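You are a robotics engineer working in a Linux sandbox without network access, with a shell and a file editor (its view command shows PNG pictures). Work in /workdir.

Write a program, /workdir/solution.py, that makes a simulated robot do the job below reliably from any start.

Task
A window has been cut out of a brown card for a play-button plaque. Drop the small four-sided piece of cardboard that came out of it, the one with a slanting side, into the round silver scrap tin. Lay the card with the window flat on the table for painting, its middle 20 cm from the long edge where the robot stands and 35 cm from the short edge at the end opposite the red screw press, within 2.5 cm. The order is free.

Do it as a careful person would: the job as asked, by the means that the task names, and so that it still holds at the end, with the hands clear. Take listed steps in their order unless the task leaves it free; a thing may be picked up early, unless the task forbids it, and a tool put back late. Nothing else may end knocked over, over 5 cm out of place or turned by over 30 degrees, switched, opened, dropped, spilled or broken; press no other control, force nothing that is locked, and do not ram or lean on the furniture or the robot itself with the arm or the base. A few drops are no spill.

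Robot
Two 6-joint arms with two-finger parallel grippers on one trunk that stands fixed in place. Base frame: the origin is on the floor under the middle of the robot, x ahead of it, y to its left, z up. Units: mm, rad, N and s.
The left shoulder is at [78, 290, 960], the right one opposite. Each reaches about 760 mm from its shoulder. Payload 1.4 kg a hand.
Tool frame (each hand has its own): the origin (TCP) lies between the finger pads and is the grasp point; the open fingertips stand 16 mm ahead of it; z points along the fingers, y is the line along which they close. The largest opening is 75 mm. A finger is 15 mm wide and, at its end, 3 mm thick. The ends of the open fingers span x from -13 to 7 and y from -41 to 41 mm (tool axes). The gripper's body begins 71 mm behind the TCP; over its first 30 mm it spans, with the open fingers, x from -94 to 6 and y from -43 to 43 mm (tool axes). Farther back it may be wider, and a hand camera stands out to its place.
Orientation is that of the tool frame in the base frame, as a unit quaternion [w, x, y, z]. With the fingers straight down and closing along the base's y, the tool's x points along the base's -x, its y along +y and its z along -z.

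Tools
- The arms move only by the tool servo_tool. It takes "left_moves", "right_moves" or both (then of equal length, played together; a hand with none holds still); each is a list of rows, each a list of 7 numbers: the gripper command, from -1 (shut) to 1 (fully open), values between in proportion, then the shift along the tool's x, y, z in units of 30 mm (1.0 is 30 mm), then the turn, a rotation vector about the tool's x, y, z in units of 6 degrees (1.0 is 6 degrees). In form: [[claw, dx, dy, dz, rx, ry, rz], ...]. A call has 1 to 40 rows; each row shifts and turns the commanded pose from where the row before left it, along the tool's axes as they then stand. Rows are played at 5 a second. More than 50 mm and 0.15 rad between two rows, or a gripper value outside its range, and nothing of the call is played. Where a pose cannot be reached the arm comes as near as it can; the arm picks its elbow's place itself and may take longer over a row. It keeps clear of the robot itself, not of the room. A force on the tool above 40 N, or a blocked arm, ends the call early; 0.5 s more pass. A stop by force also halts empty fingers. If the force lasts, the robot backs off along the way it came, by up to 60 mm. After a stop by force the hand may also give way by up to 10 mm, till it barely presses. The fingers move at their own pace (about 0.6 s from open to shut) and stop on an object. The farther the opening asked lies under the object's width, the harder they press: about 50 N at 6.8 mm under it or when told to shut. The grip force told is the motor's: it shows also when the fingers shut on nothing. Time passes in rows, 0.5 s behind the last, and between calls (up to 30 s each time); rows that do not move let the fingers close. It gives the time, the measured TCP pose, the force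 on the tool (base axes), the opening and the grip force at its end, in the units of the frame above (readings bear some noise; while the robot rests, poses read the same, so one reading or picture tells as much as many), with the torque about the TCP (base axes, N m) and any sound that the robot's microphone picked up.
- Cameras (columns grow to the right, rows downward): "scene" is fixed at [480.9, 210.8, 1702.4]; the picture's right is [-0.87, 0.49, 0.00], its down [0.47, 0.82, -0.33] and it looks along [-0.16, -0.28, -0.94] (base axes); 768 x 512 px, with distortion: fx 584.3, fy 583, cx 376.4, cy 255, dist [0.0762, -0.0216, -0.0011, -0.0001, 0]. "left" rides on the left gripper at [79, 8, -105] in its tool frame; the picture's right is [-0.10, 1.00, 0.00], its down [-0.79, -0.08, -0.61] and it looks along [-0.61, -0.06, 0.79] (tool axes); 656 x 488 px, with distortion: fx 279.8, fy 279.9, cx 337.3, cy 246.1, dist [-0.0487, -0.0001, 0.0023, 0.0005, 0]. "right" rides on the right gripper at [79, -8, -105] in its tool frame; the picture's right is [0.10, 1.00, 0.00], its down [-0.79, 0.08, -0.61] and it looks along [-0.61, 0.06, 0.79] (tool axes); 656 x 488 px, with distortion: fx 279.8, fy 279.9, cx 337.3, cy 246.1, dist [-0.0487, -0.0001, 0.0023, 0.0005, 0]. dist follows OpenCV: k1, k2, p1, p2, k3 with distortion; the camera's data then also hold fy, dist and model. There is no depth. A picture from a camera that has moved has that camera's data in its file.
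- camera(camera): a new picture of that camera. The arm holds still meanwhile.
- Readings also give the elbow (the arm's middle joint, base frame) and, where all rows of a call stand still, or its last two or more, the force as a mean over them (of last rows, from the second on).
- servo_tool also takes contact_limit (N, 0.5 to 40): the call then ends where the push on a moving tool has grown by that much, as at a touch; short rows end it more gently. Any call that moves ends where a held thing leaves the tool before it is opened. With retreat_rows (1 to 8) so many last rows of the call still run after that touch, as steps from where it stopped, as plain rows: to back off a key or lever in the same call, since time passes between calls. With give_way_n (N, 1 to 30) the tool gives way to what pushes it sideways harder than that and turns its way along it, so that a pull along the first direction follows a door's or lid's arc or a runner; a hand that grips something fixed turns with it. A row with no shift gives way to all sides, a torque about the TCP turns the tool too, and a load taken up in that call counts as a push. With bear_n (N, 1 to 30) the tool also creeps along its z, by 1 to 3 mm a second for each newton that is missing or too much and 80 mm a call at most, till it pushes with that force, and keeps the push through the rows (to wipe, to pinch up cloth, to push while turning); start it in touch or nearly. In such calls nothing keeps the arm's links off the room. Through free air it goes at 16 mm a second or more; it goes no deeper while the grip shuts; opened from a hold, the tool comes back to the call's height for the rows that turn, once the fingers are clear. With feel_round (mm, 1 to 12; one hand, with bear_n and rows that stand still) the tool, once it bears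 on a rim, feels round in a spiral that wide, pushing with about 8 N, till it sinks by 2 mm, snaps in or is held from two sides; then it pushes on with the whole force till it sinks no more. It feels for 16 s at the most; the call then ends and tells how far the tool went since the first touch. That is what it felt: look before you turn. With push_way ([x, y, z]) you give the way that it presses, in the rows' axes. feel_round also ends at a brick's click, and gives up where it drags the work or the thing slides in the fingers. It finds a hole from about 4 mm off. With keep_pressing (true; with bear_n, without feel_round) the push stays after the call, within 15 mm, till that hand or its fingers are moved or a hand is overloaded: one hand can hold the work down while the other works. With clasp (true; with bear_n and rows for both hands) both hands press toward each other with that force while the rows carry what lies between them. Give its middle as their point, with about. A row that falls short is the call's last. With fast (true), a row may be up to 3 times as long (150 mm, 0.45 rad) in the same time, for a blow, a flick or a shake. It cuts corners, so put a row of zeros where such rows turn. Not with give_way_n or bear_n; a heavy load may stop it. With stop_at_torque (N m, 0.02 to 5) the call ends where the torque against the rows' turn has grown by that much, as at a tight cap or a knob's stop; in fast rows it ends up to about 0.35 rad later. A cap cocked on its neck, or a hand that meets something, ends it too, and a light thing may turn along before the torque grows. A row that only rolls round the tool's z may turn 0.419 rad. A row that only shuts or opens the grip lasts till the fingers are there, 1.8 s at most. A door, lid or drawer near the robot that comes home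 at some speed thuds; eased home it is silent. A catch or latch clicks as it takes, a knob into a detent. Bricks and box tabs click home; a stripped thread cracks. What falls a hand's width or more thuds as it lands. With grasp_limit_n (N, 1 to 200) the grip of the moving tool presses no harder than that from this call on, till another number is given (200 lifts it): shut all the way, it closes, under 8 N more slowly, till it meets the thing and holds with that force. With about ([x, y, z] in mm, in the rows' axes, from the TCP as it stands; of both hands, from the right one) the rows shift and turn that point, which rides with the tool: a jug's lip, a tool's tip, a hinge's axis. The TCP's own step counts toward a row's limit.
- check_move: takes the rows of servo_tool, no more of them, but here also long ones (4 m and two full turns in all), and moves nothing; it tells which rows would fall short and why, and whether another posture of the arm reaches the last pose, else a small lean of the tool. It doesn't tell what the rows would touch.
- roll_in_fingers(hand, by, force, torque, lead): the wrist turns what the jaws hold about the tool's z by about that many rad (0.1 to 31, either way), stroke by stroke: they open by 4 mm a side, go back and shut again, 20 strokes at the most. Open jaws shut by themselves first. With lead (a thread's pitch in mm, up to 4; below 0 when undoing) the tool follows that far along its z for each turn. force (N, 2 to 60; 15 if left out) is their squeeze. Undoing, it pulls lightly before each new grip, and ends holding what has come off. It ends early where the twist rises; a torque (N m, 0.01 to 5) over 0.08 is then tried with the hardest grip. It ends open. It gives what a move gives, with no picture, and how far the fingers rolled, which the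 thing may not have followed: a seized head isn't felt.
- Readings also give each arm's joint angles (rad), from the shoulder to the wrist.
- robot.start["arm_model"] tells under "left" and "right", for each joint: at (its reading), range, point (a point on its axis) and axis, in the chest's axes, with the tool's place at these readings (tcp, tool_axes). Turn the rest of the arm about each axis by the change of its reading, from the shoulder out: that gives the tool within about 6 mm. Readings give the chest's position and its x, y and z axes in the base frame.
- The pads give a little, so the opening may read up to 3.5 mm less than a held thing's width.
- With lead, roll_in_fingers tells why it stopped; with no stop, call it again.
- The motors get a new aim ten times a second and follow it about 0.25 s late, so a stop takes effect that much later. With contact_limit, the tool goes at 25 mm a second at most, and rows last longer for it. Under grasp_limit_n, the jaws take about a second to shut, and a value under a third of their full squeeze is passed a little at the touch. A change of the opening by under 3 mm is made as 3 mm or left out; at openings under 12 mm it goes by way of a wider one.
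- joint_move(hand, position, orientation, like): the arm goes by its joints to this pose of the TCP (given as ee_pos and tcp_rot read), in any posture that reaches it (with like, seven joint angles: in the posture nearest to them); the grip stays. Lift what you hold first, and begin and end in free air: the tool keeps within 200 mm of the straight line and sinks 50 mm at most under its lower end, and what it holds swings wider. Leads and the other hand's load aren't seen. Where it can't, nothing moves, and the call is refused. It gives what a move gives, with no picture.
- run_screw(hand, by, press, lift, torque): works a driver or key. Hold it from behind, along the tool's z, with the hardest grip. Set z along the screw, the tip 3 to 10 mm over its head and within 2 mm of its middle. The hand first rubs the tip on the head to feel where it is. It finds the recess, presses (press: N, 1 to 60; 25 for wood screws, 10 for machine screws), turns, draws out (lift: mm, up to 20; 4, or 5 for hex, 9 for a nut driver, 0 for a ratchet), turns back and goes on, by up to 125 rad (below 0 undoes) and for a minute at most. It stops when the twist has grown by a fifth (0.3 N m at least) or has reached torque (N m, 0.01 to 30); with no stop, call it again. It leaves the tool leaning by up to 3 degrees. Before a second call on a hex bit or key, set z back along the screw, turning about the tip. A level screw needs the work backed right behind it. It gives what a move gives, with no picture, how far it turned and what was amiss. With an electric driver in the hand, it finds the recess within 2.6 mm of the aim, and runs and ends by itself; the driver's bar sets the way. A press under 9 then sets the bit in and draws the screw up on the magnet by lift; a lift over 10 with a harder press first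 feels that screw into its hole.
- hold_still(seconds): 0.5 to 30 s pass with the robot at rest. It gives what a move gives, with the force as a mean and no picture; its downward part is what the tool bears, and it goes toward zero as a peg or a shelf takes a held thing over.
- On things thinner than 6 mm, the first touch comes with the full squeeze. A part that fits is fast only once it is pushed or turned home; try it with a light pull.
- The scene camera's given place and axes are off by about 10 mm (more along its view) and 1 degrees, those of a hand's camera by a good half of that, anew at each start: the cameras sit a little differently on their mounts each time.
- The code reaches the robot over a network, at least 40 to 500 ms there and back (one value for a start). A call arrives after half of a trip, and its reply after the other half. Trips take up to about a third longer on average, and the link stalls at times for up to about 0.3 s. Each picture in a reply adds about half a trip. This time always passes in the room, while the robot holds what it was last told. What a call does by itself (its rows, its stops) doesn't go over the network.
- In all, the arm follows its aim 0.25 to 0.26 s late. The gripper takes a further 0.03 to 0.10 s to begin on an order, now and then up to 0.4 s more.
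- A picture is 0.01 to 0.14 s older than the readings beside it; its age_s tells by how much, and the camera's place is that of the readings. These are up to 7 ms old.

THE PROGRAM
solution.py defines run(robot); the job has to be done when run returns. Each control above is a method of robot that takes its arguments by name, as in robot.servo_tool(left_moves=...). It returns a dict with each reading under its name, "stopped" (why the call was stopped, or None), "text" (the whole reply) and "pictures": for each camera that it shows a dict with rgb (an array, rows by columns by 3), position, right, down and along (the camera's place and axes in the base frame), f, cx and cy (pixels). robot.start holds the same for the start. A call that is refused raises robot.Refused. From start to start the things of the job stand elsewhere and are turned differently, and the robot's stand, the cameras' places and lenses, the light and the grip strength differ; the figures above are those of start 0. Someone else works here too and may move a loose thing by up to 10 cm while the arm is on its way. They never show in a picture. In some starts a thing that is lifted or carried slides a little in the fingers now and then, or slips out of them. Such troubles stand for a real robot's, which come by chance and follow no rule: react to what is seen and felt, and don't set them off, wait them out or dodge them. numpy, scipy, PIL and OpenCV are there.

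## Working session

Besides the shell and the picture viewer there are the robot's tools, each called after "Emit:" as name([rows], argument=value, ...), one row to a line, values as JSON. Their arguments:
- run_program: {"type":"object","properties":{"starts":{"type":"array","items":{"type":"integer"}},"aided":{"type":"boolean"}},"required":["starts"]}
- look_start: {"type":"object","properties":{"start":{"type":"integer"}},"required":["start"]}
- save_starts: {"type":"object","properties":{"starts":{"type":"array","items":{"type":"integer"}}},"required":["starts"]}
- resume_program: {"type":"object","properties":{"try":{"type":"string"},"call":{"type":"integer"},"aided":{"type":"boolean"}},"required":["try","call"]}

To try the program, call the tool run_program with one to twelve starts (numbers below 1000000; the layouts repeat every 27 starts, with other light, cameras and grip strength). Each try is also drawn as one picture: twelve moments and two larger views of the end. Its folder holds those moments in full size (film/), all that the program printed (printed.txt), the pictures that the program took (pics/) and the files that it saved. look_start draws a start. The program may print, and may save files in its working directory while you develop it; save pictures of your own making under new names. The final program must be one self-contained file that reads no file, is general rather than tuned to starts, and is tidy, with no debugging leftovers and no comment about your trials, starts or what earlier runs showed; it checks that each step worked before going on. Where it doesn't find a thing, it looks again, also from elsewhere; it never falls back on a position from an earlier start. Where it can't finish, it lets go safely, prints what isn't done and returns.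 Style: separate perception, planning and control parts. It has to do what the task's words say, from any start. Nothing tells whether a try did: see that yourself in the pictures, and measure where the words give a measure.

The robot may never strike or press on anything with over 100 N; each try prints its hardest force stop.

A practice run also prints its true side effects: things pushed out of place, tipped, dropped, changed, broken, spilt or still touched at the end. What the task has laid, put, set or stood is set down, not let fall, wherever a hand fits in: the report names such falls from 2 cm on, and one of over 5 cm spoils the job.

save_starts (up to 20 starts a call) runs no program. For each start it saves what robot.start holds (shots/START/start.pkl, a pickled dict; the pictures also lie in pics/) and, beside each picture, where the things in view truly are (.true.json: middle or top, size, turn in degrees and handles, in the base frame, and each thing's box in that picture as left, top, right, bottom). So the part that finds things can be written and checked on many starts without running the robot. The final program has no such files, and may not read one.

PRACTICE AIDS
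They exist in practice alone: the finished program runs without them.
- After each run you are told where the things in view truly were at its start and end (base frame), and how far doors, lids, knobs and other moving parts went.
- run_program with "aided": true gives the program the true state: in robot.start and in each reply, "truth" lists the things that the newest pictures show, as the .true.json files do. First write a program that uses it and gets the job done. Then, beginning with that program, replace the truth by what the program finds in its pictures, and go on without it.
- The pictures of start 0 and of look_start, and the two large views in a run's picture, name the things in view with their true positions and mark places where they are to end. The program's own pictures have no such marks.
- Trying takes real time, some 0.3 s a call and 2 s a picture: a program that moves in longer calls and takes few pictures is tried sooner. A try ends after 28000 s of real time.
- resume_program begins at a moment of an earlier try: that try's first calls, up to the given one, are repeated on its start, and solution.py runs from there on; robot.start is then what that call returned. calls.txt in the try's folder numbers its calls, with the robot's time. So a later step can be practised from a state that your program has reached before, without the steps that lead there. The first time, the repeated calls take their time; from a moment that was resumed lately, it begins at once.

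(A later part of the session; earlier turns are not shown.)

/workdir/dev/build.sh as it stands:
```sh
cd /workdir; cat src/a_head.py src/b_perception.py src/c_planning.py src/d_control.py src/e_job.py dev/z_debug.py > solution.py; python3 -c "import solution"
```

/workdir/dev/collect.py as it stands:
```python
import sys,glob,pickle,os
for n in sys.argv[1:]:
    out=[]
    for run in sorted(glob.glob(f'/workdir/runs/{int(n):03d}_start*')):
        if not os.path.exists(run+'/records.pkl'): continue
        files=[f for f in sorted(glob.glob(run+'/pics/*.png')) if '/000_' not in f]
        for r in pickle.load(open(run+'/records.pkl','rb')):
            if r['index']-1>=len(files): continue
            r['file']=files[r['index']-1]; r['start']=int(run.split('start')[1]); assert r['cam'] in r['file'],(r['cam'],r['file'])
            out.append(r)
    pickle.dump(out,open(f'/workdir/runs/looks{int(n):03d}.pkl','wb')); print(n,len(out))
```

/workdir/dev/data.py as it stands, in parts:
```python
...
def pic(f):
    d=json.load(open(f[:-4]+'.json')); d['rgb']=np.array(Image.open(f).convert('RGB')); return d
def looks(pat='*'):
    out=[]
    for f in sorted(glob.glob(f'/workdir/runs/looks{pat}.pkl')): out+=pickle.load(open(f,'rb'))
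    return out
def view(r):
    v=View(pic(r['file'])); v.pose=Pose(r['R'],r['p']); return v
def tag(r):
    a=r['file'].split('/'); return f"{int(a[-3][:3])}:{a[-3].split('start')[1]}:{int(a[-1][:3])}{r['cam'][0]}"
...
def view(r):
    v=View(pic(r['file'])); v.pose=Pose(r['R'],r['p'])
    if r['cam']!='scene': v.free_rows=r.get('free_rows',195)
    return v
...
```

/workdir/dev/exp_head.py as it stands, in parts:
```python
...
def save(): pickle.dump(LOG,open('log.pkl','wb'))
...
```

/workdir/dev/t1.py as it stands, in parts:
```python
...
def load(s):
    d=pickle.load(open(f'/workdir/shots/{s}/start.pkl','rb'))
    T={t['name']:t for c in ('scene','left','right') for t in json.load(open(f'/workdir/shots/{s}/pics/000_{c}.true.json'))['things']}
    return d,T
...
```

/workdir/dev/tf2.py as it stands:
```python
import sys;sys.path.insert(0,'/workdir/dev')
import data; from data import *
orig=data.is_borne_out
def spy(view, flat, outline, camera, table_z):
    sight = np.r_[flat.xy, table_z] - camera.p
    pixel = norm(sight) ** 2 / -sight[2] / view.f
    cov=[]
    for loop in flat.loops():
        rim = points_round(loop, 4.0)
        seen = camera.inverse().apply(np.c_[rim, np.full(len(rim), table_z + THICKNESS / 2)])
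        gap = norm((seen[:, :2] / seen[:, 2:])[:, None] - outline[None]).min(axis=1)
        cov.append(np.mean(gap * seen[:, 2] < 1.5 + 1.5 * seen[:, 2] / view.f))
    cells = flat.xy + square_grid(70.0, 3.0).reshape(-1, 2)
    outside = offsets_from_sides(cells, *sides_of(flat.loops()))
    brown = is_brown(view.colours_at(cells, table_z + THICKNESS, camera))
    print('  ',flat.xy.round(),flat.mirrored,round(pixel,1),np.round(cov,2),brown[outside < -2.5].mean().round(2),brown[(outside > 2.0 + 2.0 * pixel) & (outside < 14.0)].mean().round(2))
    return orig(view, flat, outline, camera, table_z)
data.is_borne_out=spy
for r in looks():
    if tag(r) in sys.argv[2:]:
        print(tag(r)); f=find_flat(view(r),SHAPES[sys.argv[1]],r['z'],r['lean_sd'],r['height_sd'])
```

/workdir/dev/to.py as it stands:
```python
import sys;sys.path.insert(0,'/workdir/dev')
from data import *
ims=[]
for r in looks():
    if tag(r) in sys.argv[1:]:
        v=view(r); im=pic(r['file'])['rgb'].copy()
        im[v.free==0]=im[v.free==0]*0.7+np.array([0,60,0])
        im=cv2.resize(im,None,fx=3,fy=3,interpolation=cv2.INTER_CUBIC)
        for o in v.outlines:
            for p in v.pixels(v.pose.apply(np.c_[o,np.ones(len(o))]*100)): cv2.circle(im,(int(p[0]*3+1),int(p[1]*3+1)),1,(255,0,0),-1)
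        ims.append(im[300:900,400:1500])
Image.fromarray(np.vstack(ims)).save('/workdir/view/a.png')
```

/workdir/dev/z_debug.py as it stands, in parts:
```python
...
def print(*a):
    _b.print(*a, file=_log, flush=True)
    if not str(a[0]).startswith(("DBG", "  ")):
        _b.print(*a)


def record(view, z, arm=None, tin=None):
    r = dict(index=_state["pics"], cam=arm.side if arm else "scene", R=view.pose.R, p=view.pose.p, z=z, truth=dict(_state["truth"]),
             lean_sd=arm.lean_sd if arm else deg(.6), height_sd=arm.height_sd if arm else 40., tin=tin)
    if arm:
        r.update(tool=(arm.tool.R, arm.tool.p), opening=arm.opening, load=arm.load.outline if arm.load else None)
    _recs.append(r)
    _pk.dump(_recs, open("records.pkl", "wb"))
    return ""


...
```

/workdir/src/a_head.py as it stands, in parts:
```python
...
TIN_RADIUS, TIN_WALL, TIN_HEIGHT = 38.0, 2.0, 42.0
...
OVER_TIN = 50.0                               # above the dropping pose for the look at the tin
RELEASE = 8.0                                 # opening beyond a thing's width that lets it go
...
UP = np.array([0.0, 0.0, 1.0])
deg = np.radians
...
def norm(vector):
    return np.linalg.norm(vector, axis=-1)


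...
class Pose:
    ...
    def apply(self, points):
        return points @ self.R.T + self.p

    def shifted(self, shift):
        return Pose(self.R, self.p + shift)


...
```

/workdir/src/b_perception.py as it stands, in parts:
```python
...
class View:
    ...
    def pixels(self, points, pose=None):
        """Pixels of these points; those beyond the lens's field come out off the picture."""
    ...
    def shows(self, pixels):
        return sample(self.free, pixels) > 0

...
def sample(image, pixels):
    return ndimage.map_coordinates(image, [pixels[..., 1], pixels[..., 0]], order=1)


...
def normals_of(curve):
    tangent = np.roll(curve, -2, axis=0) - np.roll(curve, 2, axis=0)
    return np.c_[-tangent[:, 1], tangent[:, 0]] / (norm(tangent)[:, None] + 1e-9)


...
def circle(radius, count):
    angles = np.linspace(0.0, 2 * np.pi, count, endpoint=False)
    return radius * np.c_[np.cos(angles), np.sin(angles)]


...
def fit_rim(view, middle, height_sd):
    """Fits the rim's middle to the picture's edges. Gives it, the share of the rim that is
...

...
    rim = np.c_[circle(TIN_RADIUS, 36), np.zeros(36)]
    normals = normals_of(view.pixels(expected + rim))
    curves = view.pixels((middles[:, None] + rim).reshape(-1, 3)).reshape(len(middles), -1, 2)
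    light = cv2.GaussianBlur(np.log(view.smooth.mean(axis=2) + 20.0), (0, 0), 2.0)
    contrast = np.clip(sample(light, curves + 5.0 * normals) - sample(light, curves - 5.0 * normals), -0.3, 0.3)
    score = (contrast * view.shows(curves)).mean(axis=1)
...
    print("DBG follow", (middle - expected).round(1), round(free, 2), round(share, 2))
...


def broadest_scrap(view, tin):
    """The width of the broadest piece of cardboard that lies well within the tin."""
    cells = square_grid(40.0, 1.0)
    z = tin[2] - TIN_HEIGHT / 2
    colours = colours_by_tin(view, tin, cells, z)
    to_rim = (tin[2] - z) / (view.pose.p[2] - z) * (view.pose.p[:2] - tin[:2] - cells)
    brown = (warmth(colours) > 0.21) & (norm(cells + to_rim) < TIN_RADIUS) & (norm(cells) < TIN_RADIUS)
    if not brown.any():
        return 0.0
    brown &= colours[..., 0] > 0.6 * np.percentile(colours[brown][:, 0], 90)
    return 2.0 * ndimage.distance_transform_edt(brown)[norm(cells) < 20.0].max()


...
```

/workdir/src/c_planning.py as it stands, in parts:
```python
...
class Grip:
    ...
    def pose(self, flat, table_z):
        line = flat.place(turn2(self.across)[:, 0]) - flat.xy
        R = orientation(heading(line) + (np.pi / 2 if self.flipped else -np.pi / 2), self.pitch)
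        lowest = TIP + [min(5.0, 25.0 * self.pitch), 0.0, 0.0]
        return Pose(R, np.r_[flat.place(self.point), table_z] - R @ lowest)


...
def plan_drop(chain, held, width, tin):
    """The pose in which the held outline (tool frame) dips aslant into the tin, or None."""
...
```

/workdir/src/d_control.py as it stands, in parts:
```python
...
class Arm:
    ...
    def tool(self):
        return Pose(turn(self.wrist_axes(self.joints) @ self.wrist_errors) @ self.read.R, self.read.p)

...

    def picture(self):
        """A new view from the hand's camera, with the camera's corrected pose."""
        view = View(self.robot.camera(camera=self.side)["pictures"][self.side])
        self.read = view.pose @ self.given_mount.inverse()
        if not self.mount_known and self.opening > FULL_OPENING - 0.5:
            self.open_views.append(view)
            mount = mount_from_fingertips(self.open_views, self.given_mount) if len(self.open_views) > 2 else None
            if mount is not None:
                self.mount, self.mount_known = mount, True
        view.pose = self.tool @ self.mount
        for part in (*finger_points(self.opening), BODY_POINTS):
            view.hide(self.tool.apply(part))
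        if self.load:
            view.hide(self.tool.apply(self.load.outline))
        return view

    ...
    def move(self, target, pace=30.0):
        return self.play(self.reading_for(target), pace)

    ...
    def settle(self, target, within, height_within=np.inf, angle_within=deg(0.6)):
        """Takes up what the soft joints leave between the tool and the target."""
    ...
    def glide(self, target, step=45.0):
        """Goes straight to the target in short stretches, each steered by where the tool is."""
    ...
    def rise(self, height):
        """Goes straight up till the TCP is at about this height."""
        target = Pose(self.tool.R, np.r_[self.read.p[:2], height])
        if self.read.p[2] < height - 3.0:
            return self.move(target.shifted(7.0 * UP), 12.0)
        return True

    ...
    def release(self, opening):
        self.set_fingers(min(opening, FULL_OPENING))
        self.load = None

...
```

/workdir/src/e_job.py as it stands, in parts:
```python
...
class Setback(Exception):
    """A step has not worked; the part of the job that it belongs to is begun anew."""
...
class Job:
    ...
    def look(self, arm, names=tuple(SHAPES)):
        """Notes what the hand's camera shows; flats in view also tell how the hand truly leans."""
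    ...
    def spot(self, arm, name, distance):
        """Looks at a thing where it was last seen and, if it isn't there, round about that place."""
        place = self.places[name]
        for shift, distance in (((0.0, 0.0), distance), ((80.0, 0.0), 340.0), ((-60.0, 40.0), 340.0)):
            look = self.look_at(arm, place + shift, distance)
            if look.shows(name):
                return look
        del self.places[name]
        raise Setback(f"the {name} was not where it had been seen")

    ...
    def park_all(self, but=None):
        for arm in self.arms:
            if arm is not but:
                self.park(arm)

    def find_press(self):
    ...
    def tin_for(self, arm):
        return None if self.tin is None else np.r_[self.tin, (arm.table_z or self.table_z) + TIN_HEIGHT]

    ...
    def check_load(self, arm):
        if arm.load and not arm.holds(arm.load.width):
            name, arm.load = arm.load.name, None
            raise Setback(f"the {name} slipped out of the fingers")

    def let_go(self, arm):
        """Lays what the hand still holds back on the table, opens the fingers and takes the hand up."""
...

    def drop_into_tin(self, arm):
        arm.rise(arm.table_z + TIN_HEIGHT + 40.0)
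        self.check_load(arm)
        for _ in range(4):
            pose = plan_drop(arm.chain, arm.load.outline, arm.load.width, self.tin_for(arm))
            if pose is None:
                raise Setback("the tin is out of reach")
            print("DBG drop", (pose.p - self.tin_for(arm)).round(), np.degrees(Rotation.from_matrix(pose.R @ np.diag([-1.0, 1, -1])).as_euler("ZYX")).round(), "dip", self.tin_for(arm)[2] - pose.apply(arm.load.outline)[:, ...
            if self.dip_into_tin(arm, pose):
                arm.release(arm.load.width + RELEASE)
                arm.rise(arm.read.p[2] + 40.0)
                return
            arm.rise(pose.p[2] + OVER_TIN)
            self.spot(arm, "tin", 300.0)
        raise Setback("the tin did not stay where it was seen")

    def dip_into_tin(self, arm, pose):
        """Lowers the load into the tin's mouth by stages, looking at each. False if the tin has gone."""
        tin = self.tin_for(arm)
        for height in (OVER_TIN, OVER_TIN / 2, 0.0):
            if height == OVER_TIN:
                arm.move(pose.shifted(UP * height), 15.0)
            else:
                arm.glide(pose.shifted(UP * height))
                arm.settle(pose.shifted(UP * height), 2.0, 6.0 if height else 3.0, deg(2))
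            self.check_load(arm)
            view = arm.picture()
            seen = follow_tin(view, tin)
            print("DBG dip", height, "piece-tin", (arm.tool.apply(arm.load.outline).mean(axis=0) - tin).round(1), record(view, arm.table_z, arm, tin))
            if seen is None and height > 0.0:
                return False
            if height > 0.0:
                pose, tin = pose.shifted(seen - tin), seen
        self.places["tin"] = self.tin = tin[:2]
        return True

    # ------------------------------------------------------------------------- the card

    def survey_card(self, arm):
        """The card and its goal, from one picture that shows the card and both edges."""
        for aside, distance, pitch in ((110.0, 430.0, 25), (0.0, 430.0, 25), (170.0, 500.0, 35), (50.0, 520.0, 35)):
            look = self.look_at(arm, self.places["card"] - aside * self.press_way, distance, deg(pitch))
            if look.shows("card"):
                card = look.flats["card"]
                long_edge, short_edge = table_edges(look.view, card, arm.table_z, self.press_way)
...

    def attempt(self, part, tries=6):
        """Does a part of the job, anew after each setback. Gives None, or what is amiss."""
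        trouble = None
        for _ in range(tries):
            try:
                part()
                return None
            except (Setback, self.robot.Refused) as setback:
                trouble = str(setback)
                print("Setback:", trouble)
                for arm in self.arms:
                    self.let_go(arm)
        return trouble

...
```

```bash
cd /workdir && python3 - <<'EOF'
p='src/b_perception.py'; s=open(p).read()
old=s[s.index('def follow_tin'):s.index('def broadest_scrap')]
new='''def follow_tin(view, expected, reach):
    """The middle of the rim, seen from near and perhaps half hidden; None if it isn't within reach."""
    shifts = np.mgrid[-24:25:3, -24:25:3, -24:25:6].reshape(3, -1).T
    middles = expected + shifts[norm(shifts) <= reach] @ view.pose.R.T
    rim = np.c_[circle(TIN_RADIUS, 36), np.zeros(36)]
    normals = normals_of(view.pixels(expected + rim))
    curves = view.pixels((middles[:, None] + rim).reshape(-1, 3)).reshape(len(middles), -1, 2)
    light = cv2.GaussianBlur(np.log(view.smooth.mean(axis=2) + 20.0), (0, 0), 2.0)
    contrast = np.clip(sample(light, curves + 5.0 * normals) - sample(light, curves - 5.0 * normals), -0.3, 0.3)
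    score = (contrast * view.shows(curves)).mean(axis=1)
    fits = [fit_rim(view, middle, reach / 2) for middle in (expected, *middles[np.argsort(-score)[:4]])]
    middle, free, share = max(fits, key=lambda fit: fit[2] - (norm(fit[0] - expected) > reach))
    print("DBG follow", (middle - expected).round(1), round(free, 2), round(share, 2))
    return middle if share > max(0.25, 0.6 * free) and norm(middle - expected) <= reach else None


'''
s=s.replace(old,new); open(p,'w').write(s)
EOF
cat > dev/td.py <<'EOF'
import sys;sys.path.insert(0,'/workdir/dev')
from data import *
ims=[];seen={}
for r in looks(sys.argv[1]):
    if r.get('tin') is not None and (str(r['start']) in sys.argv[2:] or len(sys.argv)==2):
        seen[r['start']]=seen.get(r['start'],0)+1
        if seen[r['start']]>int(os.environ.get("N",3)): continue
        low=Pose(*r['tool']).apply(r['load'])[:,2].min()-r['tin'][2]
        stage=r.get('stage',0 if low>18 else 1 if low>-8 else 2)
        if str(stage) not in os.environ.get('G','012'): continue
        v=view(r); im=pic(r['file'])['rgb'].copy(); print(tag(r),round(low),end=' '); m=follow_tin(v,r['tin'],(36.,12.,7.)[stage])
        for c,col in((r['tin'],(255,0,0)),(m,(0,255,0))):
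            if c is not None:
                for p in v.pixels(c+np.c_[circle(38.6,24),np.zeros(24)]): cv2.circle(im,tuple(int(x) for x in p),1,col,-1)
        p=v.pixels(Pose(*r['tool']).apply(r['load'])); cv2.polylines(im,[p.astype(np.int32)],True,(255,255,0),1)
        cv2.putText(im,tag(r),(165,325),0,.6,(255,0,0),2); ims.append(im[40:340,160:520])
C=int(os.environ.get('C',3))
while len(ims)%C: ims.append(ims[0]*0)
Image.fromarray(np.vstack([np.hstack(ims[i:i+C]) for i in range(0,len(ims),C)])).save('/workdir/view/a.png')
EOF
python3 dev/td.py 012 9 12 14 15; grep -h "DBG drop" runs/012_start*/log.txt | sort | uniq | head -20
```

```text
12:12:40r 51 DBG follow [-2.8 -2.8  1.7] 1.0 0.86
12:12:43r 22 DBG follow [-0.5 -0.3 -0.7] 1.0 0.84
12:12:47r -3 DBG follow [-1.2 -0.7 -0.5] 0.69 0.49
12:14:25r 37 DBG follow [ 1.6  1.7 -1.7] 1.0 0.9
12:14:29r 17 DBG follow [-0.7 -0.3 -1.1] 1.0 0.93
12:14:32r -6 DBG follow [-0.4  0.6 -0.8] 0.51 0.43
12:15:27r 38 DBG follow [-0.1 -0.3  3.2] 1.0 0.94
12:15:30r 19 DBG follow [-1.2 -0.8 -1.1] 1.0 0.82
12:15:34r -3 DBG follow [ 0.4  2.3 -0.5] 0.5 0.34
12:9:26r 41 DBG follow [-1.5 -4.7  5. ] 1.0 0.89
12:9:30r 22 DBG follow [-1.6  0.7 -0.2] 1.0 0.77
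12:9:33r -4 DBG follow [ 0.7  1.6 -1. ] 0.39 0.31
DBG drop [ -2. -14.  29.] [ 24. -55.  30.] dip 4.0 r 30.02760863858922
DBG drop [ -3. -14.  29.] [ 23. -55.  30.] dip 4.0 r 30.02760885791639
DBG drop [ -3. -14.  29.] [ 23. -55.  30.] dip 4.0 r 30.02760901437254
DBG drop [ -3. -14.  29.] [ 23. -55.  30.] dip 4.0 r 30.027610296288927
DBG drop [ -3. -14.  30.] [ 23. -50.  30.] dip 2.0 r 30.816788407886428
DBG drop [ -3. -14.  30.] [ 23. -50.  30.] dip 2.0 r 30.81678856620243
DBG drop [ -3. -14.  30.] [ 23. -50.  30.] dip 2.0 r 30.81678949129885
DBG drop [ -3. -14.  30.] [ 23. -50.  30.] dip 2.0 r 30.816790074058343
DBG drop [ -4. -15.  30.] [ 23. -50.  30.] dip 2.0 r 30.849039137490795
DBG drop [ -4. -15.  30.] [ 23. -50.  30.] dip 2.0 r 30.84903933586591
DBG drop [ -4. -15.  30.] [ 23. -50.  30.] dip 2.0 r 30.84903950278882
DBG drop [ -4. -15.  30.] [ 23. -50.  30.] dip 2.0 r 30.84903975932965
DBG drop [ -5. -15.  29.] [ 23. -55.  30.] dip 2.0 r 31.24882657798184
DBG drop [ -5. -15.  29.] [ 23. -55.  30.] dip 2.0 r 31.248827021108315
DBG drop [ -5. -15.  29.] [ 23. -55.  30.] dip 2.0 r 31.24882716695795
DBG drop [ -5. -15.  29.] [ 23. -55.  30.] dip 2.0 r 31.29847213086571
DBG drop [ -5. -15.  29.] [ 23. -55.  30.] dip 2.0 r 31.298472882444027
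DBG drop [ -5. -15.  29.] [ 23. -55.  30.] dip 2.0 r 31.29847303514005
DBG drop [ -5. -15.  29.] [ 23. -55.  30.] dip 2.0 r 31.298473250662603
DBG drop [ -5. -16.  29.] [ 24. -55.  30.] dip 2.0 r 31.24882631793159
```

View /workdir/view/a.png

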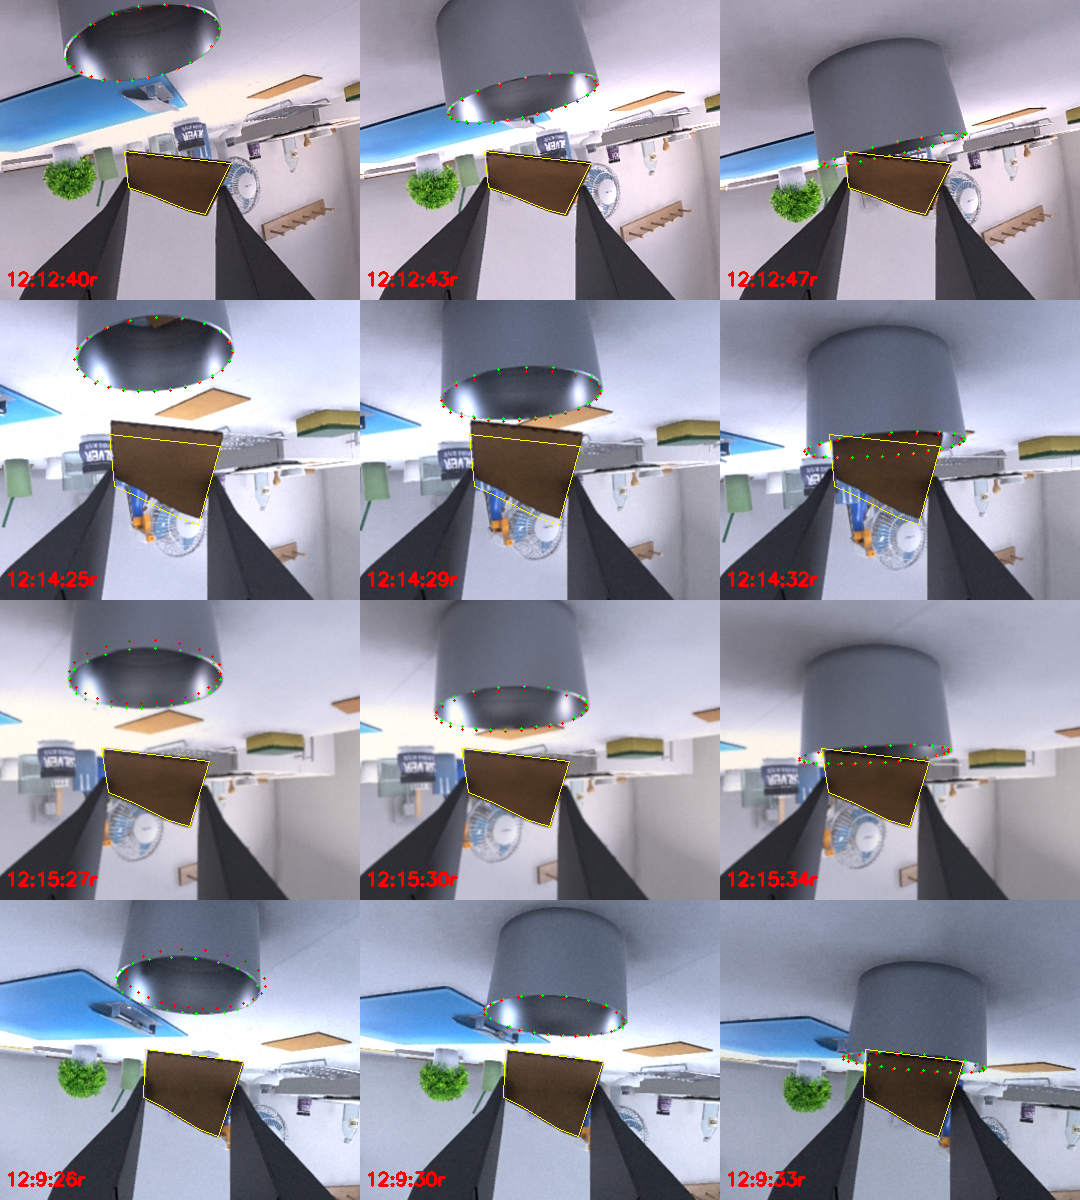

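```bash
cd /workdir && python3 - <<'EOF'
p='src/e_job.py'; s=open(p).read()
old=s[s.index('    def drop_into_tin'):s.index('    # ------------------------------------------------------------------------- the card')]
new='''    def drop_into_tin(self, arm):
        arm.rise(arm.table_z + TIN_HEIGHT + 40.0)
        self.check_load(arm)
        for earlier_dips in range(4):
            pose = plan_drop(arm.chain, arm.load.outline, arm.load.width, self.tin_for(arm))
            if pose is None:
                raise Setback("the tin is out of reach")
            print("DBG drop", (pose.p - self.tin_for(arm)).round(), np.degrees(Rotation.from_matrix(pose.R @ np.diag([-1.0, 1, -1])).as_euler("ZYX")).round(), "dip", round(self.tin_for(arm)[2] - pose.apply(arm.load.outline)[:, 2].min()), "r", norm(pose.apply(arm.load.outline)[:, :2] - self.tin).max().round(1))
            if self.dip_into_tin(arm, pose, last_look=earlier_dips < 2):
                arm.release(arm.load.width + RELEASE)
                arm.rise(arm.read.p[2] + 40.0)
                return
            arm.rise(pose.p[2] + OVER_TIN + 20.0)
            self.spot(arm, "tin", 300.0)
        raise Setback("the tin did not stay where it was seen")

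    def dip_into_tin(self, arm, pose, last_look):
        """Lowers the load into the tin's mouth by stages, steering by the rim. False if that is lost.

        At the last stage the load hides much of the rim, so that look may be left out."""
        tin = self.tin_for(arm)
        arm.move(pose.shifted(UP * OVER_TIN), 15.0)
        for reach, height, height_within in ((36.0, OVER_TIN / 2, 6.0), (12.0, 0.0, 3.0)):
            seen = self.see_rim(arm, tin, reach)
            if seen is None:
                return False
            pose, tin = pose.shifted(seen - tin), seen
            arm.glide(pose.shifted(UP * height))
            arm.settle(pose.shifted(UP * height), 2.0, height_within, deg(2))
        return not last_look or self.see_rim(arm, tin, 7.0) is not None

    def see_rim(self, arm, expected, reach):
        self.check_load(arm)
        view = arm.picture()
        print("DBG dip", reach, "piece-tin", (arm.tool.apply(arm.load.outline).mean(axis=0) - expected).round(1), record(view, arm.table_z, arm, expected, reach))
        return follow_tin(view, expected, reach)

'''
s=s.replace(old,new)
s=s.replace('''                for arm in self.arms:
                    self.let_go(arm)
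        return trouble''','''                for arm in self.arms:
                    self.let_go(arm)
                    arm.doubt()
        return trouble''')
s=s.replace("def attempt(self, part, tries=6)","def attempt(self, part, tries=8)")
s=s.replace('''            if look.shows(name):
                return look
        del self.places[name]''','''            if look.shows(name):
                return look
            arm.doubt()
        del self.places[name]''')
open(p,'w').write(s)
p='src/d_control.py'; s=open(p).read()
s=s.replace('''    def picture(self):''','''    def doubt(self):
        """Gives the next look more room to correct the hand's lean and height."""
        self.lean_sd, self.height_sd = max(self.lean_sd, deg(1.5)), max(self.height_sd, 10.0)

    def picture(self):''')
open(p,'w').write(s)
p='dev/z_debug.py'; s=open(p).read()
s=s.replace("def record(view, z, arm=None, tin=None):","def record(view, z, arm=None, tin=None, reach=None):").replace("tin=tin)","tin=tin, stage={36.: 0, 12.: 1, 7.: 2}.get(reach))")
open(p,'w').write(s)
EOF
sh dev/build.sh; rm -f log.txt
```

```text
(no output)
```

Emit:
run_program(starts=[10,11,13,14,18,16,17,19], aided=true)

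```text
start 10: the program ran to its end; ended at 90 s after 58 calls; force stops 0; side effects: none; picture: runs/013_start10/film.png
truly, at the start (base frame, mm): cardboard cut-out middle [424.0, -40.0, 761.0], turned -90.0 degrees; scrap tin middle [474.0, -206.0, 781.0], turned -134.0 degrees; window card middle [450.0, 270.0, 761.0], turned -90.0 degrees; front strip top [450.0, -350.0, 760.0], turned -90.0 degrees; cardboard offcut middle [460.0, -194.0, 765.0], turned -138.0 degrees; cardboard offcut middle [474.0, -206.0, 765.0], turned -132.0 degrees; cardboard offcut middle [488.0, -217.0, 765.0], turned -126.0 degrees
truly, at the end (base frame, mm): cardboard cut-out middle [479.0, -207.0, 781.0], turned -68.0 degrees; scrap tin middle [474.0, -206.0, 781.0], turned -134.0 degrees; window card middle [527.0, 101.0, 761.0], turned -89.0 degrees; front strip top [450.0, -350.0, 760.0], turned -90.0 degrees; press-out ring middle [638.0, -540.0, 775.0], turned -90.0 degrees; cardboard offcut middle [460.0, -194.0, 765.0], turned -138.0 degrees; sponge middle [650.0, 375.0, 776.0]
truly, parts that move: board clip turns from 0 (shut) to 28 (open) degrees: -0 at the start, -0 to -0 on the way, -0 at the end
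Done: the cut-out is in the tin and the card lies at its place.

start 11: the program ran to its end; ended at 89 s after 57 calls; force stops 0; side effects: none; picture: runs/013_start11/film.png
truly, at the start (base frame, mm): cardboard cut-out middle [424.0, -90.0, 761.0], turned -90.0 degrees; scrap tin middle [520.0, -63.0, 781.0], turned -105.0 degrees; window card middle [450.0, 220.0, 761.0], turned -90.0 degrees; front strip top [450.0, -400.0, 760.0], turned -90.0 degrees; cardboard offcut middle [502.0, -59.0, 765.0], turned -109.0 degrees; cardboard offcut middle [520.0, -63.0, 765.0], turned -103.0 degrees; cardboard offcut middle [538.0, -66.0, 765.0], turned -97.0 degrees; sponge middle [650.0, 325.0, 776.0]
truly, at the end (base frame, mm): cardboard cut-out middle [523.0, -61.0, 781.0], turned -46.0 degrees; scrap tin middle [520.0, -63.0, 781.0], turned -105.0 degrees; window card middle [521.0, 58.0, 761.0], turned -89.0 degrees; front strip top [450.0, -400.0, 760.0], turned -90.0 degrees; press-out ring middle [638.0, -590.0, 775.0], turned -90.0 degrees; sponge middle [650.0, 325.0, 776.0]
truly, parts that move: board clip turns from 0 (shut) to 28 (open) degrees: -0 at the start, -0 to -0 on the way, -0 at the end
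Done: the cut-out is in the tin and the card lies at its place.

start 13: the program ran to its end; ended at 93 s after 67 calls; force stops 0; side effects: none; picture: runs/013_start13/film.png
truly, at the start (base frame, mm): cardboard cut-out middle [424.0, -40.0, 761.0], turned -90.0 degrees; scrap tin middle [494.0, -162.0, 781.0], turned 36.0 degrees; window card middle [450.0, 270.0, 761.0], turned -90.0 degrees; front strip top [450.0, -350.0, 760.0], turned -90.0 degrees; cardboard offcut middle [482.0, -149.0, 765.0], turned 44.0 degrees; cardboard offcut middle [494.0, -162.0, 765.0], turned 38.0 degrees; cardboard offcut middle [505.0, -176.0, 765.0], turned 32.0 degrees
truly, at the end (base frame, mm): cardboard cut-out middle [483.0, -94.0, 761.0], turned -97.0 degrees; scrap tin middle [494.0, -162.0, 781.0], turned 36.0 degrees; window card middle [521.0, 106.0, 761.0], turned -89.0 degrees; front strip top [450.0, -350.0, 760.0], turned -90.0 degrees; press-out ring middle [638.0, -540.0, 775.0], turned -90.0 degrees; sponge middle [650.0, 375.0, 776.0]; cardboard offcut middle [505.0, -176.0, 765.0], turned 32.0 degrees; cardboard offcut middle [494.0, -162.0, 765.0], turned 38.0 degrees; cardboard offcut middle [482.0, -149.0, 765.0], turned 44.0 degrees
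truly, parts that move: board clip turns from 0 (shut) to 28 (open) degrees: -0 at the start, -0 to -0 on the way, -0 at the end
Setback: the cut-out did not stay where it was seen
Setback: no grip on the cut-out is in reach
Setback: no grip on the cut-out is in reach
Setback: no grip on the cut-out is in reach
Setback: no grip on the cut-out is in reach
Setback: no grip on the cut-out is in reach
Setback: no grip on the cut-out is in reach
Setback: no grip on the cut-out is in reach
Not done: the cut-out is not in the tin (no grip on the cut-out is in reach).

start 14: the program ran to its end; ended at 188 s after 129 calls; force stops 0; side effects: none; picture: runs/013_start14/film.png
truly, at the start (base frame, mm): cardboard cut-out middle [524.0, -90.0, 761.0], turned -90.0 degrees; scrap tin middle [639.0, -90.0, 781.0], turned 162.0 degrees; window card middle [550.0, 220.0, 761.0], turned -90.0 degrees; front strip top [550.0, -400.0, 760.0], turned -90.0 degrees; cardboard offcut middle [635.0, -108.0, 765.0], turned 170.0 degrees; cardboard offcut middle [639.0, -90.0, 765.0], turned 164.0 degrees; cardboard offcut middle [644.0, -73.0, 765.0], turned 158.0 degrees
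truly, at the end (base frame, mm): cardboard cut-out middle [642.0, -89.0, 781.0], turned -52.0 degrees; scrap tin middle [639.0, -90.0, 781.0], turned 162.0 degrees; window card middle [635.0, 56.0, 761.0], turned -85.0 degrees; front strip top [550.0, -400.0, 760.0], turned -90.0 degrees
truly, parts that move: board clip turns from 0 (shut) to 28 (open) degrees: -0 at the start, -0 to -0 on the way, -0 at the end
Setback: the card did not stay where it was seen
Setback: the card slipped out of the fingers
Setback: the hand did not get to the card's place
Setback: the card did not stay where it was seen
Setback: the card did not stay where it was seen
Setback: the card did not stay where it was seen
Setback: the card did not stay where it was seen
Setback: the card did not stay where it was seen
Not done: the card is not at its place (the card did not stay where it was seen).

start 18: the program ran to its end; ended at 187 s after 134 calls; force stops 0; side effects: none; picture: runs/013_start18/film.png
truly, at the start (base frame, mm): cardboard cut-out middle [574.0, -40.0, 761.0], turned -90.0 degrees; scrap tin middle [654.0, -51.0, 781.0], turned -95.0 degrees; window card middle [600.0, 270.0, 761.0], turned -90.0 degrees; front strip top [600.0, -350.0, 760.0], turned -90.0 degrees; cardboard offcut middle [636.0, -51.0, 765.0], turned -99.0 degrees
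truly, at the end (base frame, mm): cardboard cut-out middle [656.0, -49.0, 780.0], turned -43.0 degrees; scrap tin middle [654.0, -51.0, 781.0], turned -95.0 degrees; window card middle [600.0, 270.0, 761.0], turned -90.0 degrees
truly, parts that move: board clip turns from 0 (shut) to 28 (open) degrees: -0 at the start, -0 to -0 on the way, -0 at the end
Setback: the card did not stay where it was seen
Setback: the card did not stay where it was seen
Setback: the card did not stay where it was seen
Setback: the card did not stay where it was seen
Setback: the card did not stay where it was seen
Setback: the card did not stay where it was seen
Setback: the card did not stay where it was seen
Setback: the card did not stay where it was seen
Not done: the card is not at its place (the card did not stay where it was seen).

start 16: the program ran to its end; ended at 112 s after 68 calls; force stops 0; side effects: none; picture: runs/013_start16/film.png
truly, at the start (base frame, mm): cardboard cut-out middle [424.0, -90.0, 761.0], turned -90.0 degrees; scrap tin middle [522.0, -239.0, 781.0], turned -36.0 degrees; window card middle [450.0, 220.0, 761.0], turned -90.0 degrees; front strip top [450.0, -400.0, 760.0], turned -90.0 degrees; cardboard offcut middle [512.0, -254.0, 765.0], turned -40.0 degrees; cardboard offcut middle [522.0, -239.0, 765.0], turned -34.0 degrees; cardboard offcut middle [531.0, -224.0, 765.0], turned -28.0 degrees
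truly, at the end (base frame, mm): cardboard cut-out middle [524.0, -239.0, 782.0], turned -72.0 degrees; scrap tin middle [522.0, -239.0, 781.0], turned -36.0 degrees; window card middle [522.0, 49.0, 761.0], turned -89.0 degrees; front strip top [450.0, -400.0, 760.0], turned -90.0 degrees; cardboard offcut middle [531.0, -224.0, 765.0], turned -28.0 degrees; press-out ring middle [638.0, -590.0, 775.0], turned -90.0 degrees; sponge middle [650.0, 325.0, 776.0]
truly, parts that move: board clip turns from 0 (shut) to 28 (open) degrees: -0 at the start, -0 to -0 on the way, -0 at the end
Setback: the cut-out did not stay where it was seen
Done: the cut-out is in the tin and the card lies at its place.

start 17: the program ran to its end; ended at 98 s after 64 calls; force stops 0; side effects: none; picture: runs/013_start17/film.png
truly, at the start (base frame, mm): cardboard cut-out middle [474.0, -40.0, 761.0], turned -90.0 degrees; scrap tin middle [553.0, -226.0, 781.0], turned 21.0 degrees; window card middle [500.0, 270.0, 761.0], turned -90.0 degrees; front strip top [500.0, -350.0, 760.0], turned -90.0 degrees; cardboard offcut middle [545.0, -210.0, 765.0], turned 29.0 degrees; cardboard offcut middle [552.0, -226.0, 765.0], turned 23.0 degrees; cardboard offcut middle [560.0, -243.0, 765.0], turned 17.0 degrees
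truly, at the end (base frame, mm): cardboard cut-out middle [555.0, -225.0, 781.0], turned -67.0 degrees; scrap tin middle [553.0, -226.0, 781.0], turned 21.0 degrees; window card middle [569.0, 104.0, 761.0], turned -90.0 degrees; front strip top [500.0, -350.0, 760.0], turned -90.0 degrees; press-out ring middle [688.0, -540.0, 775.0], turned -90.0 degrees; sponge middle [700.0, 375.0, 776.0]
truly, parts that move: board clip turns from 0 (shut) to 28 (open) degrees: -0 at the start, -0 to -0 on the way, -0 at the end
Done: the cut-out is in the tin and the card lies at its place.

start 19: the program ran to its end; ended at 105 s after 57 calls; force stops 0; side effects: none; picture: runs/013_start19/film.png
truly, at the start (base frame, mm): cardboard cut-out middle [474.0, -140.0, 761.0], turned -90.0 degrees; scrap tin middle [558.0, -274.0, 781.0], turned 177.0 degrees; window card middle [500.0, 170.0, 761.0], turned -90.0 degrees; front strip top [500.0, -450.0, 760.0], turned -90.0 degrees; cardboard offcut middle [559.0, -292.0, 765.0], turned -175.0 degrees; cardboard offcut middle [558.0, -274.0, 765.0], turned 179.0 degrees
truly, at the end (base frame, mm): cardboard cut-out middle [560.0, -274.0, 782.0], turned -86.0 degrees; scrap tin middle [558.0, -274.0, 781.0], turned 177.0 degrees; window card middle [570.0, -2.0, 761.0], turned -90.0 degrees; front strip top [500.0, -450.0, 760.0], turned -90.0 degrees; cardboard offcut middle [559.0, -292.0, 765.0], turned -175.0 degrees; cardboard offcut middle [558.0, -256.0, 765.0], turned 173.0 degrees; press-out ring middle [688.0, -640.0, 775.0], turned -90.0 degrees
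truly, parts that move: board clip turns from 0 (shut) to 28 (open) degrees: -0 at the start, -0 to -0 on the way, -0 at the end
Done: the cut-out is in the tin and the card lies at its place.
```

```bash
cd /workdir && python3 dev/collect.py 13; awk '/DBG edges/{f=1} f' runs/013_start18/log.txt | cut -c1-230 | head -42; echo; awk '/DBG edges/{f=1} f' runs/013_start14/log.txt | cut -c1-230 | head -110
```

```text
13 184
DBG edges 130.7017222588807 179.9856107046067 [673.84067238 103.51196669]
DBG Grip(point=(-22.0, 29.6), across=1.5707963267948966, width=12.5, opening=36.0, pitch=np.float64(0.6108652381980153), flipped=False)
   pic 37 left
DBG look left {'card': ([603.1, 266.1], 0.7, False)} tin None z 769.4 [ 4.2 -1.2  0.8] True 
DBG settle [-2.5 -2.5  0. ] [-0.1  0.7 -0.5]
DBG settle [-0.8  0.9  0. ] [0.1 0.4 0.3]
   pic 40 left
DBG look left {'card': ([602.7, 265.9], 0.7, False)} tin None z 769.5 [ 4.2 -1.1  0.7] True 
DBG settle [-2.   0.6  0. ] [0.2 0.5 0.3]
DBG settle [1.5 0.7 0. ] [ 0.1 -0.4  0.3]
DBG settle [1.6 0.1 0. ] [ 0.  -0.4  0. ]
DBG settle [-0.1  0.   0. ] [0.1 0.1 0.1]
DBG touch 15.628603504309922 0.8286035043098536 -8.688508820922948
DBG touch 4.0 0.42860350430987637 -12.688508820922948
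   pic 46 left
DBG look left {} tin None z 769.5 [ 4.2 -1.1  0.7] True 
Setback: the card did not stay where it was seen
   pic 49 left
DBG look left {'card': ([603.2, 276.0], 0.8, False)} tin [660.3 -45.2 809.1] z 765.6 [ 4.1 -1.4  0.9] True 
DBG edges 130.40983286786712 179.6474081734687 [674.19447767 106.37222976]
DBG Grip(point=(-22.0, 29.6), across=1.5707963267948966, width=12.5, opening=36.0, pitch=np.float64(0.6108652381980153), flipped=False)
   pic 51 left
DBG look left {'card': ([602.8, 266.5], 0.7, False)} tin None z 769.4 [ 4.2 -1.2  0.7] True 
DBG settle [-2.6 -1.8  0. ] [-0.2  0.4 -0.3]
DBG settle [0.9 0.9 0. ] [-0.1  0.   0. ]
   pic 54 left
DBG look left {'card': ([602.9, 265.9], 0.6, False)} tin None z 769.6 [ 4.2 -1.1  0.7] True 
DBG settle [0.6 0.2 0. ] [0.1 0.1 0.1]
DBG touch 14.28874575590828 1.0315432921377123 -7.519670294387765
DBG touch 4.0 0.5315432921377123 -11.519670294387765
   pic 57 left
DBG look left {} tin None z 769.6 [ 4.2 -1.1  0.7] True 
Setback: the card did not stay where it was seen
   pic 60 left
DBG look left {'card': ([603.1, 275.3], 0.8, False)} tin [659.8 -45.6 808.9] z 764.6 [ 4.1 -1.5  0.9] True 
DBG edges 130.43412965566478 179.7766524211799 [674.17375072 105.78123636]
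DBG Grip(point=(-22.0, 29.6), across=1.5707963267948966, width=12.5, opening=36.0, pitch=np.float64(0.6108652381980153), flipped=False)
   pic 62 left
DBG look left {'card': ([603.0, 265.9], 0.6, False)} tin None z 769.2 [ 4.2 -1.3  0.7] True 
DBG settle [-1.9 -0.7  0. ] [-0.2  0.6 -0.2]
DBG settle [-1.  -0.6  0. ] [-0.2  0.5 -0. ]
   pic 65 left

DBG edges 130.49493229322377 179.7066073295872 [623.15323926  53.30508877]
DBG Grip(point=(-4.0, 29.3), across=1.5707963267948966, width=12.5, opening=36.0, pitch=np.float64(0.5235987755982988), flipped=False)
   pic 40 left
DBG look left {'card': ([553.4, 220.4], 0.5, False)} tin None z 752.7 [-3.9 -1.1 -0.7] True 
   TRUE window card (621.0, 192.0, 761.0) -86.0 0 
DBG settle [-2.8 -0.3  0. ] [-0.1  0.6  0.1]
DBG settle [-0.9 -0.   0. ] [-0.2  0.5  0. ]
   pic 43 left
DBG look left {} tin None z 752.7 [-3.9 -1.1 -0.7] True 
Setback: the card did not stay where it was seen
   pic 46 left
DBG look left {'card': ([623.9, 190.4], 4.3, False)} tin None z 752.2 [-4.1 -1.4 -0.6] True 
DBG edges 201.64425581614387 208.38827980334952 [622.56640366  48.76866163]
DBG Grip(point=(-4.0, 29.3), across=1.5707963267948966, width=12.5, opening=36.0, pitch=np.float64(0.5235987755982988), flipped=False)
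   pic 48 left
DBG look left {'card': ([623.8, 190.4], 4.1, False)} tin None z 754.3 [-3.8 -1.2 -0.7] True 
DBG settle [-2.5 -0.4  0. ] [-0.3  0.7  0.2]
DBG settle [ 1.3 -0.2  0. ] [-0.1 -0.2  0. ]
   pic 51 left
DBG look left {'card': ([624.5, 190.1], 4.1, False)} tin None z 753.6 [-3.9 -1.2 -0.7] True 
DBG settle [ 2.  -0.8  0. ] [-0.1 -0.1  0. ]
DBG settle [1.4 0.5 0. ] [ 0.  -0.1 -0.1]
DBG touch 16.551030846997264 1.0510308469972642 -8.79577204653117
DBG touch 4.0 0.8510308469972188 -12.79577204653117
   pic 55 left
DBG look left {'card': ([624.5, 190.4], 4.2, False)} tin None z 753.4 [-3.9 -1.1 -0.7] True 
   TRUE window card (623.0, 189.0, 761.0) -86.0 0 
DBG closed 10.8
DBG lay 0.0
   TRUE window card (620.0, 190.0, 761.0) -85.0 0 in tool [  6. -29.  16.] tool tilt 1 opening 9.4
   call 58 stopped in row 1 (left hand): the held thing left the tool; the commanded pose is now the measured one []
DBG short: ['stopped in row 1 (left hand): the held thing left the tool; the commanded pose is now the measured one']
Setback: the card slipped out of the fingers
   pic 62 left
DBG look left {'card': ([622.9, 190.3], 5.1, False)} tin [642.6 -91.1 794.8] z 751.4 [-3.9 -1.3 -0.6] True 
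DBG edges 201.157016544091 209.71968074625642 [622.358167    50.06079423]
DBG Grip(point=(-4.0, 29.3), across=1.5707963267948966, width=12.5, opening=36.0, pitch=np.float64(0.5235987755982988), flipped=False)
   pic 64 left
DBG look left {'card': ([624.0, 189.0], 4.9, False)} tin None z 754.2 [-3.8 -1.2 -0.7] True 
DBG settle [-1.8 -0.2  0. ] [-0.2  0.6  0.1]
DBG settle [ 0.9 -0.2  0. ] [-0.1 -0.3 -0. ]
   pic 67 left
DBG look left {'card': ([624.0, 188.8], 4.9, False)} tin None z 753.9 [-3.8 -1.1 -0.7] True 
DBG settle [ 0.9 -0.7  0. ] [-0.  -0.1 -0. ]
DBG touch 18.048536410652787 1.0905943158265927 -10.697517587758512
DBG touch 4.0 0.9905943158266837 -14.697517587758512
   pic 70 left
DBG look left {'card': ([623.9, 188.7], 4.9, False)} tin None z 753.4 [-3.9 -1.1 -0.7] True 
   TRUE window card (621.0, 189.0, 761.0) -85.0 0 
DBG closed 10.8
DBG lay 0.0
   TRUE window card (616.0, 190.0, 766.0) -85.0 1 in tool [  4. -27.  10.] tool tilt 1 opening 10.8
   TRUE window card (624.0, 154.0, 775.0) -85.0 2 in tool [  3. -28.  11.] tool tilt 1 opening 10.8
   TRUE window card (620.0, 117.0, 764.0) -85.0 0 in tool [  3. -29.  13.] tool tilt 1 opening 10.8
   TRUE window card (628.0, 78.0, 763.0) -85.0 1 in tool [  2. -33.  20.] tool tilt 1 opening 10.8
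   TRUE window card (629.0, 58.0, 762.0) -85.0 0 in tool [  1. -35.  22.] tool tilt 0 opening 10.8
DBG short: ['left hand out of reach, approached as far as the arm can: row 2 (row 2: the arm is stretched; short by 4.0 mm and 0.0 rad)']
Setback: the hand did not get to the card's place
   TRUE window card (631.0, 57.0, 761.0) -85.0 0 in tool [  2. -34.  21.] tool tilt 1 opening 10.8
DBG touch 17.5 9.200000000000045 -7.0
   TRUE window card (632.0, 57.0, 761.0) -85.0 0 in tool [  2. -35.  21.] tool tilt 1 opening 10.8
DBG touch 4.0 8.800000000000068 -11.0
DBG touch 4.0 8.800000000000068 -15.0
DBG touch 4.0 8.700000000000045 -19.0
   TRUE window card (635.0, 56.0, 762.0) -85.0 0 in tool [  1. -34.  20.] tool tilt 2 opening 10.8
DBG touch 4.0 8.300000000000068 -23.0
   TRUE window card (635.0, 56.0, 761.0) -85.0 0 in tool [  3. -29.  20.] tool tilt 3 opening 26.9
DBG short: ['left hand out of reach, approached as far as the arm can: row 7 (row 7: the arm is stretched; short by 11.0 mm and 0.0 rad)']
   pic 85 left
DBG look left {'card': ([638.9, 61.2], 5.8, False)} tin [644.  -85.6 794.6] z 751.7 [-3.7 -1.  -0.8] True 
DBG edges 215.44863714528714 344.97310612518874 [623.46205534  56.20596083]
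DBG Grip(point=(-22.0, 29.6), across=1.5707963267948966, width=12.5, opening=36.0, pitch=np.float64(0.5235987755982988), flipped=False)
DBG short: ["left hand out of reach, approached as far as the arm can: row 11 (row 11: the arm can't take that pose from this posture; short by 7.0 mm and 0.0 rad)"]
   pic 87 left
DBG look left {'card': ([628.7, 60.7], 5.6, False)} tin None z 763.0 [-2.9 -1.2 -0.7] True 
DBG settle [ 5.  -0.1  0. ] [ 0.1 -1.2 -0.4]
DBG settle [-2.   1.6  0. ] [-0.1  0.6  0.3]
DBG settle [0.  0.4 0. ] [ 0.3 -0.  -0.1]
   pic 91 left
DBG look left {} tin None z 763.0 [-2.9 -1.2 -0.7] True 
Setback: the card did not stay where it was seen
   pic 94 left
DBG look left {'card': ([638.4, 60.2], 5.7, False)} tin [643.5 -86.3 796. ] z 752.9 [-3.8 -1.2 -0.7] True 
DBG edges 215.02368230117332 343.9110264337247 [623.37168941  54.08696801]
DBG Grip(point=(-22.0, 29.6), across=1.5707963267948966, width=12.5, opening=36.0, pitch=np.float64(0.5235987755982988), flipped=False)
DBG short: ["left hand out of reach, approached as far as the arm can: row 11 (row 11: the arm can't take that pose from this posture; short by 8.0 mm and 0.0 rad)"]
   pic 96 left
DBG look left {'card': ([628.0, 61.0], 5.6, False)} tin None z 761.9 [-3.  -1.3 -0.7] True 
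DBG settle [1.1 0.3 0. ] [-0.1 -0.6 -0.1]
   pic 98 left
DBG look left {} tin None z 761.9 [-3.  -1.3 -0.7] True 
Setback: the card did not stay where it was seen
   pic 101 left
DBG look left {'card': ([638.6, 60.3], 5.8, False)} tin [643.2 -85.6 796.7] z 753.0 [-3.8 -1.2 -0.7] True 
DBG edges 215.29933583310265 343.61725662632267 [623.29235354  53.96279519]
DBG Grip(point=(-22.0, 29.6), across=1.5707963267948966, width=12.5, opening=36.0, pitch=np.float64(0.5235987755982988), flipped=False)
DBG short: ["left hand out of reach, approached as far as the arm can: row 11 (row 11: the arm can't take that pose from this posture; short by 7.0 mm and 0.0 rad)"]
   pic 103 left
DBG look left {'card': ([628.7, 60.3], 5.7, False)} tin None z 763.5 [-3.  -1.3 -0.6] True 
DBG settle [ 4.2 -0.5  0. ] [ 0.5 -1.5 -0.3]
DBG settle [1.6 0.1 0. ] [-0.  -0.4 -0. ]
DBG settle [-0.5  0.8  0. ] [-0.1  0.4  0.2]
   pic 107 left
DBG look left {} tin None z 763.5 [-3.  -1.3 -0.6] True 
Setback: the card did not stay where it was seen
   pic 110 left
DBG look left {'card': ([638.7, 60.7], 5.7, False)} tin [643.5 -85.2 797. ] z 753.5 [-3.9 -1.2 -0.7] True 
DBG edges 215.14079781912284 343.4425310796894 [623.58666919  54.09692771]
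DBG Grip(point=(-22.0, 29.6), across=1.5707963267948966, width=12.5, opening=36.0, pitch=np.float64(0.5235987755982988), flipped=False)
DBG short: ["left hand out of reach, approached as far as the arm can: row 11 (row 11: the arm can't take that pose from this posture; short by 11.0 mm and 0.0 rad)"]
```

```bash
cd /workdir && python3 dev/tf2.py card 13:18:46l 13:14:91l 2>/dev/null | grep -v nan; python3 dev/to.py 13:18:46l 13:14:91l
```

```text
Traceback (most recent call last):
  File "/workdir/dev/to.py", line 12, in <module>
    Image.fromarray(np.vstack(ims)).save('/workdir/view/a.png')
                    ~~~~~~~~~^^^^^
ValueError: need at least one array to concatenate
```

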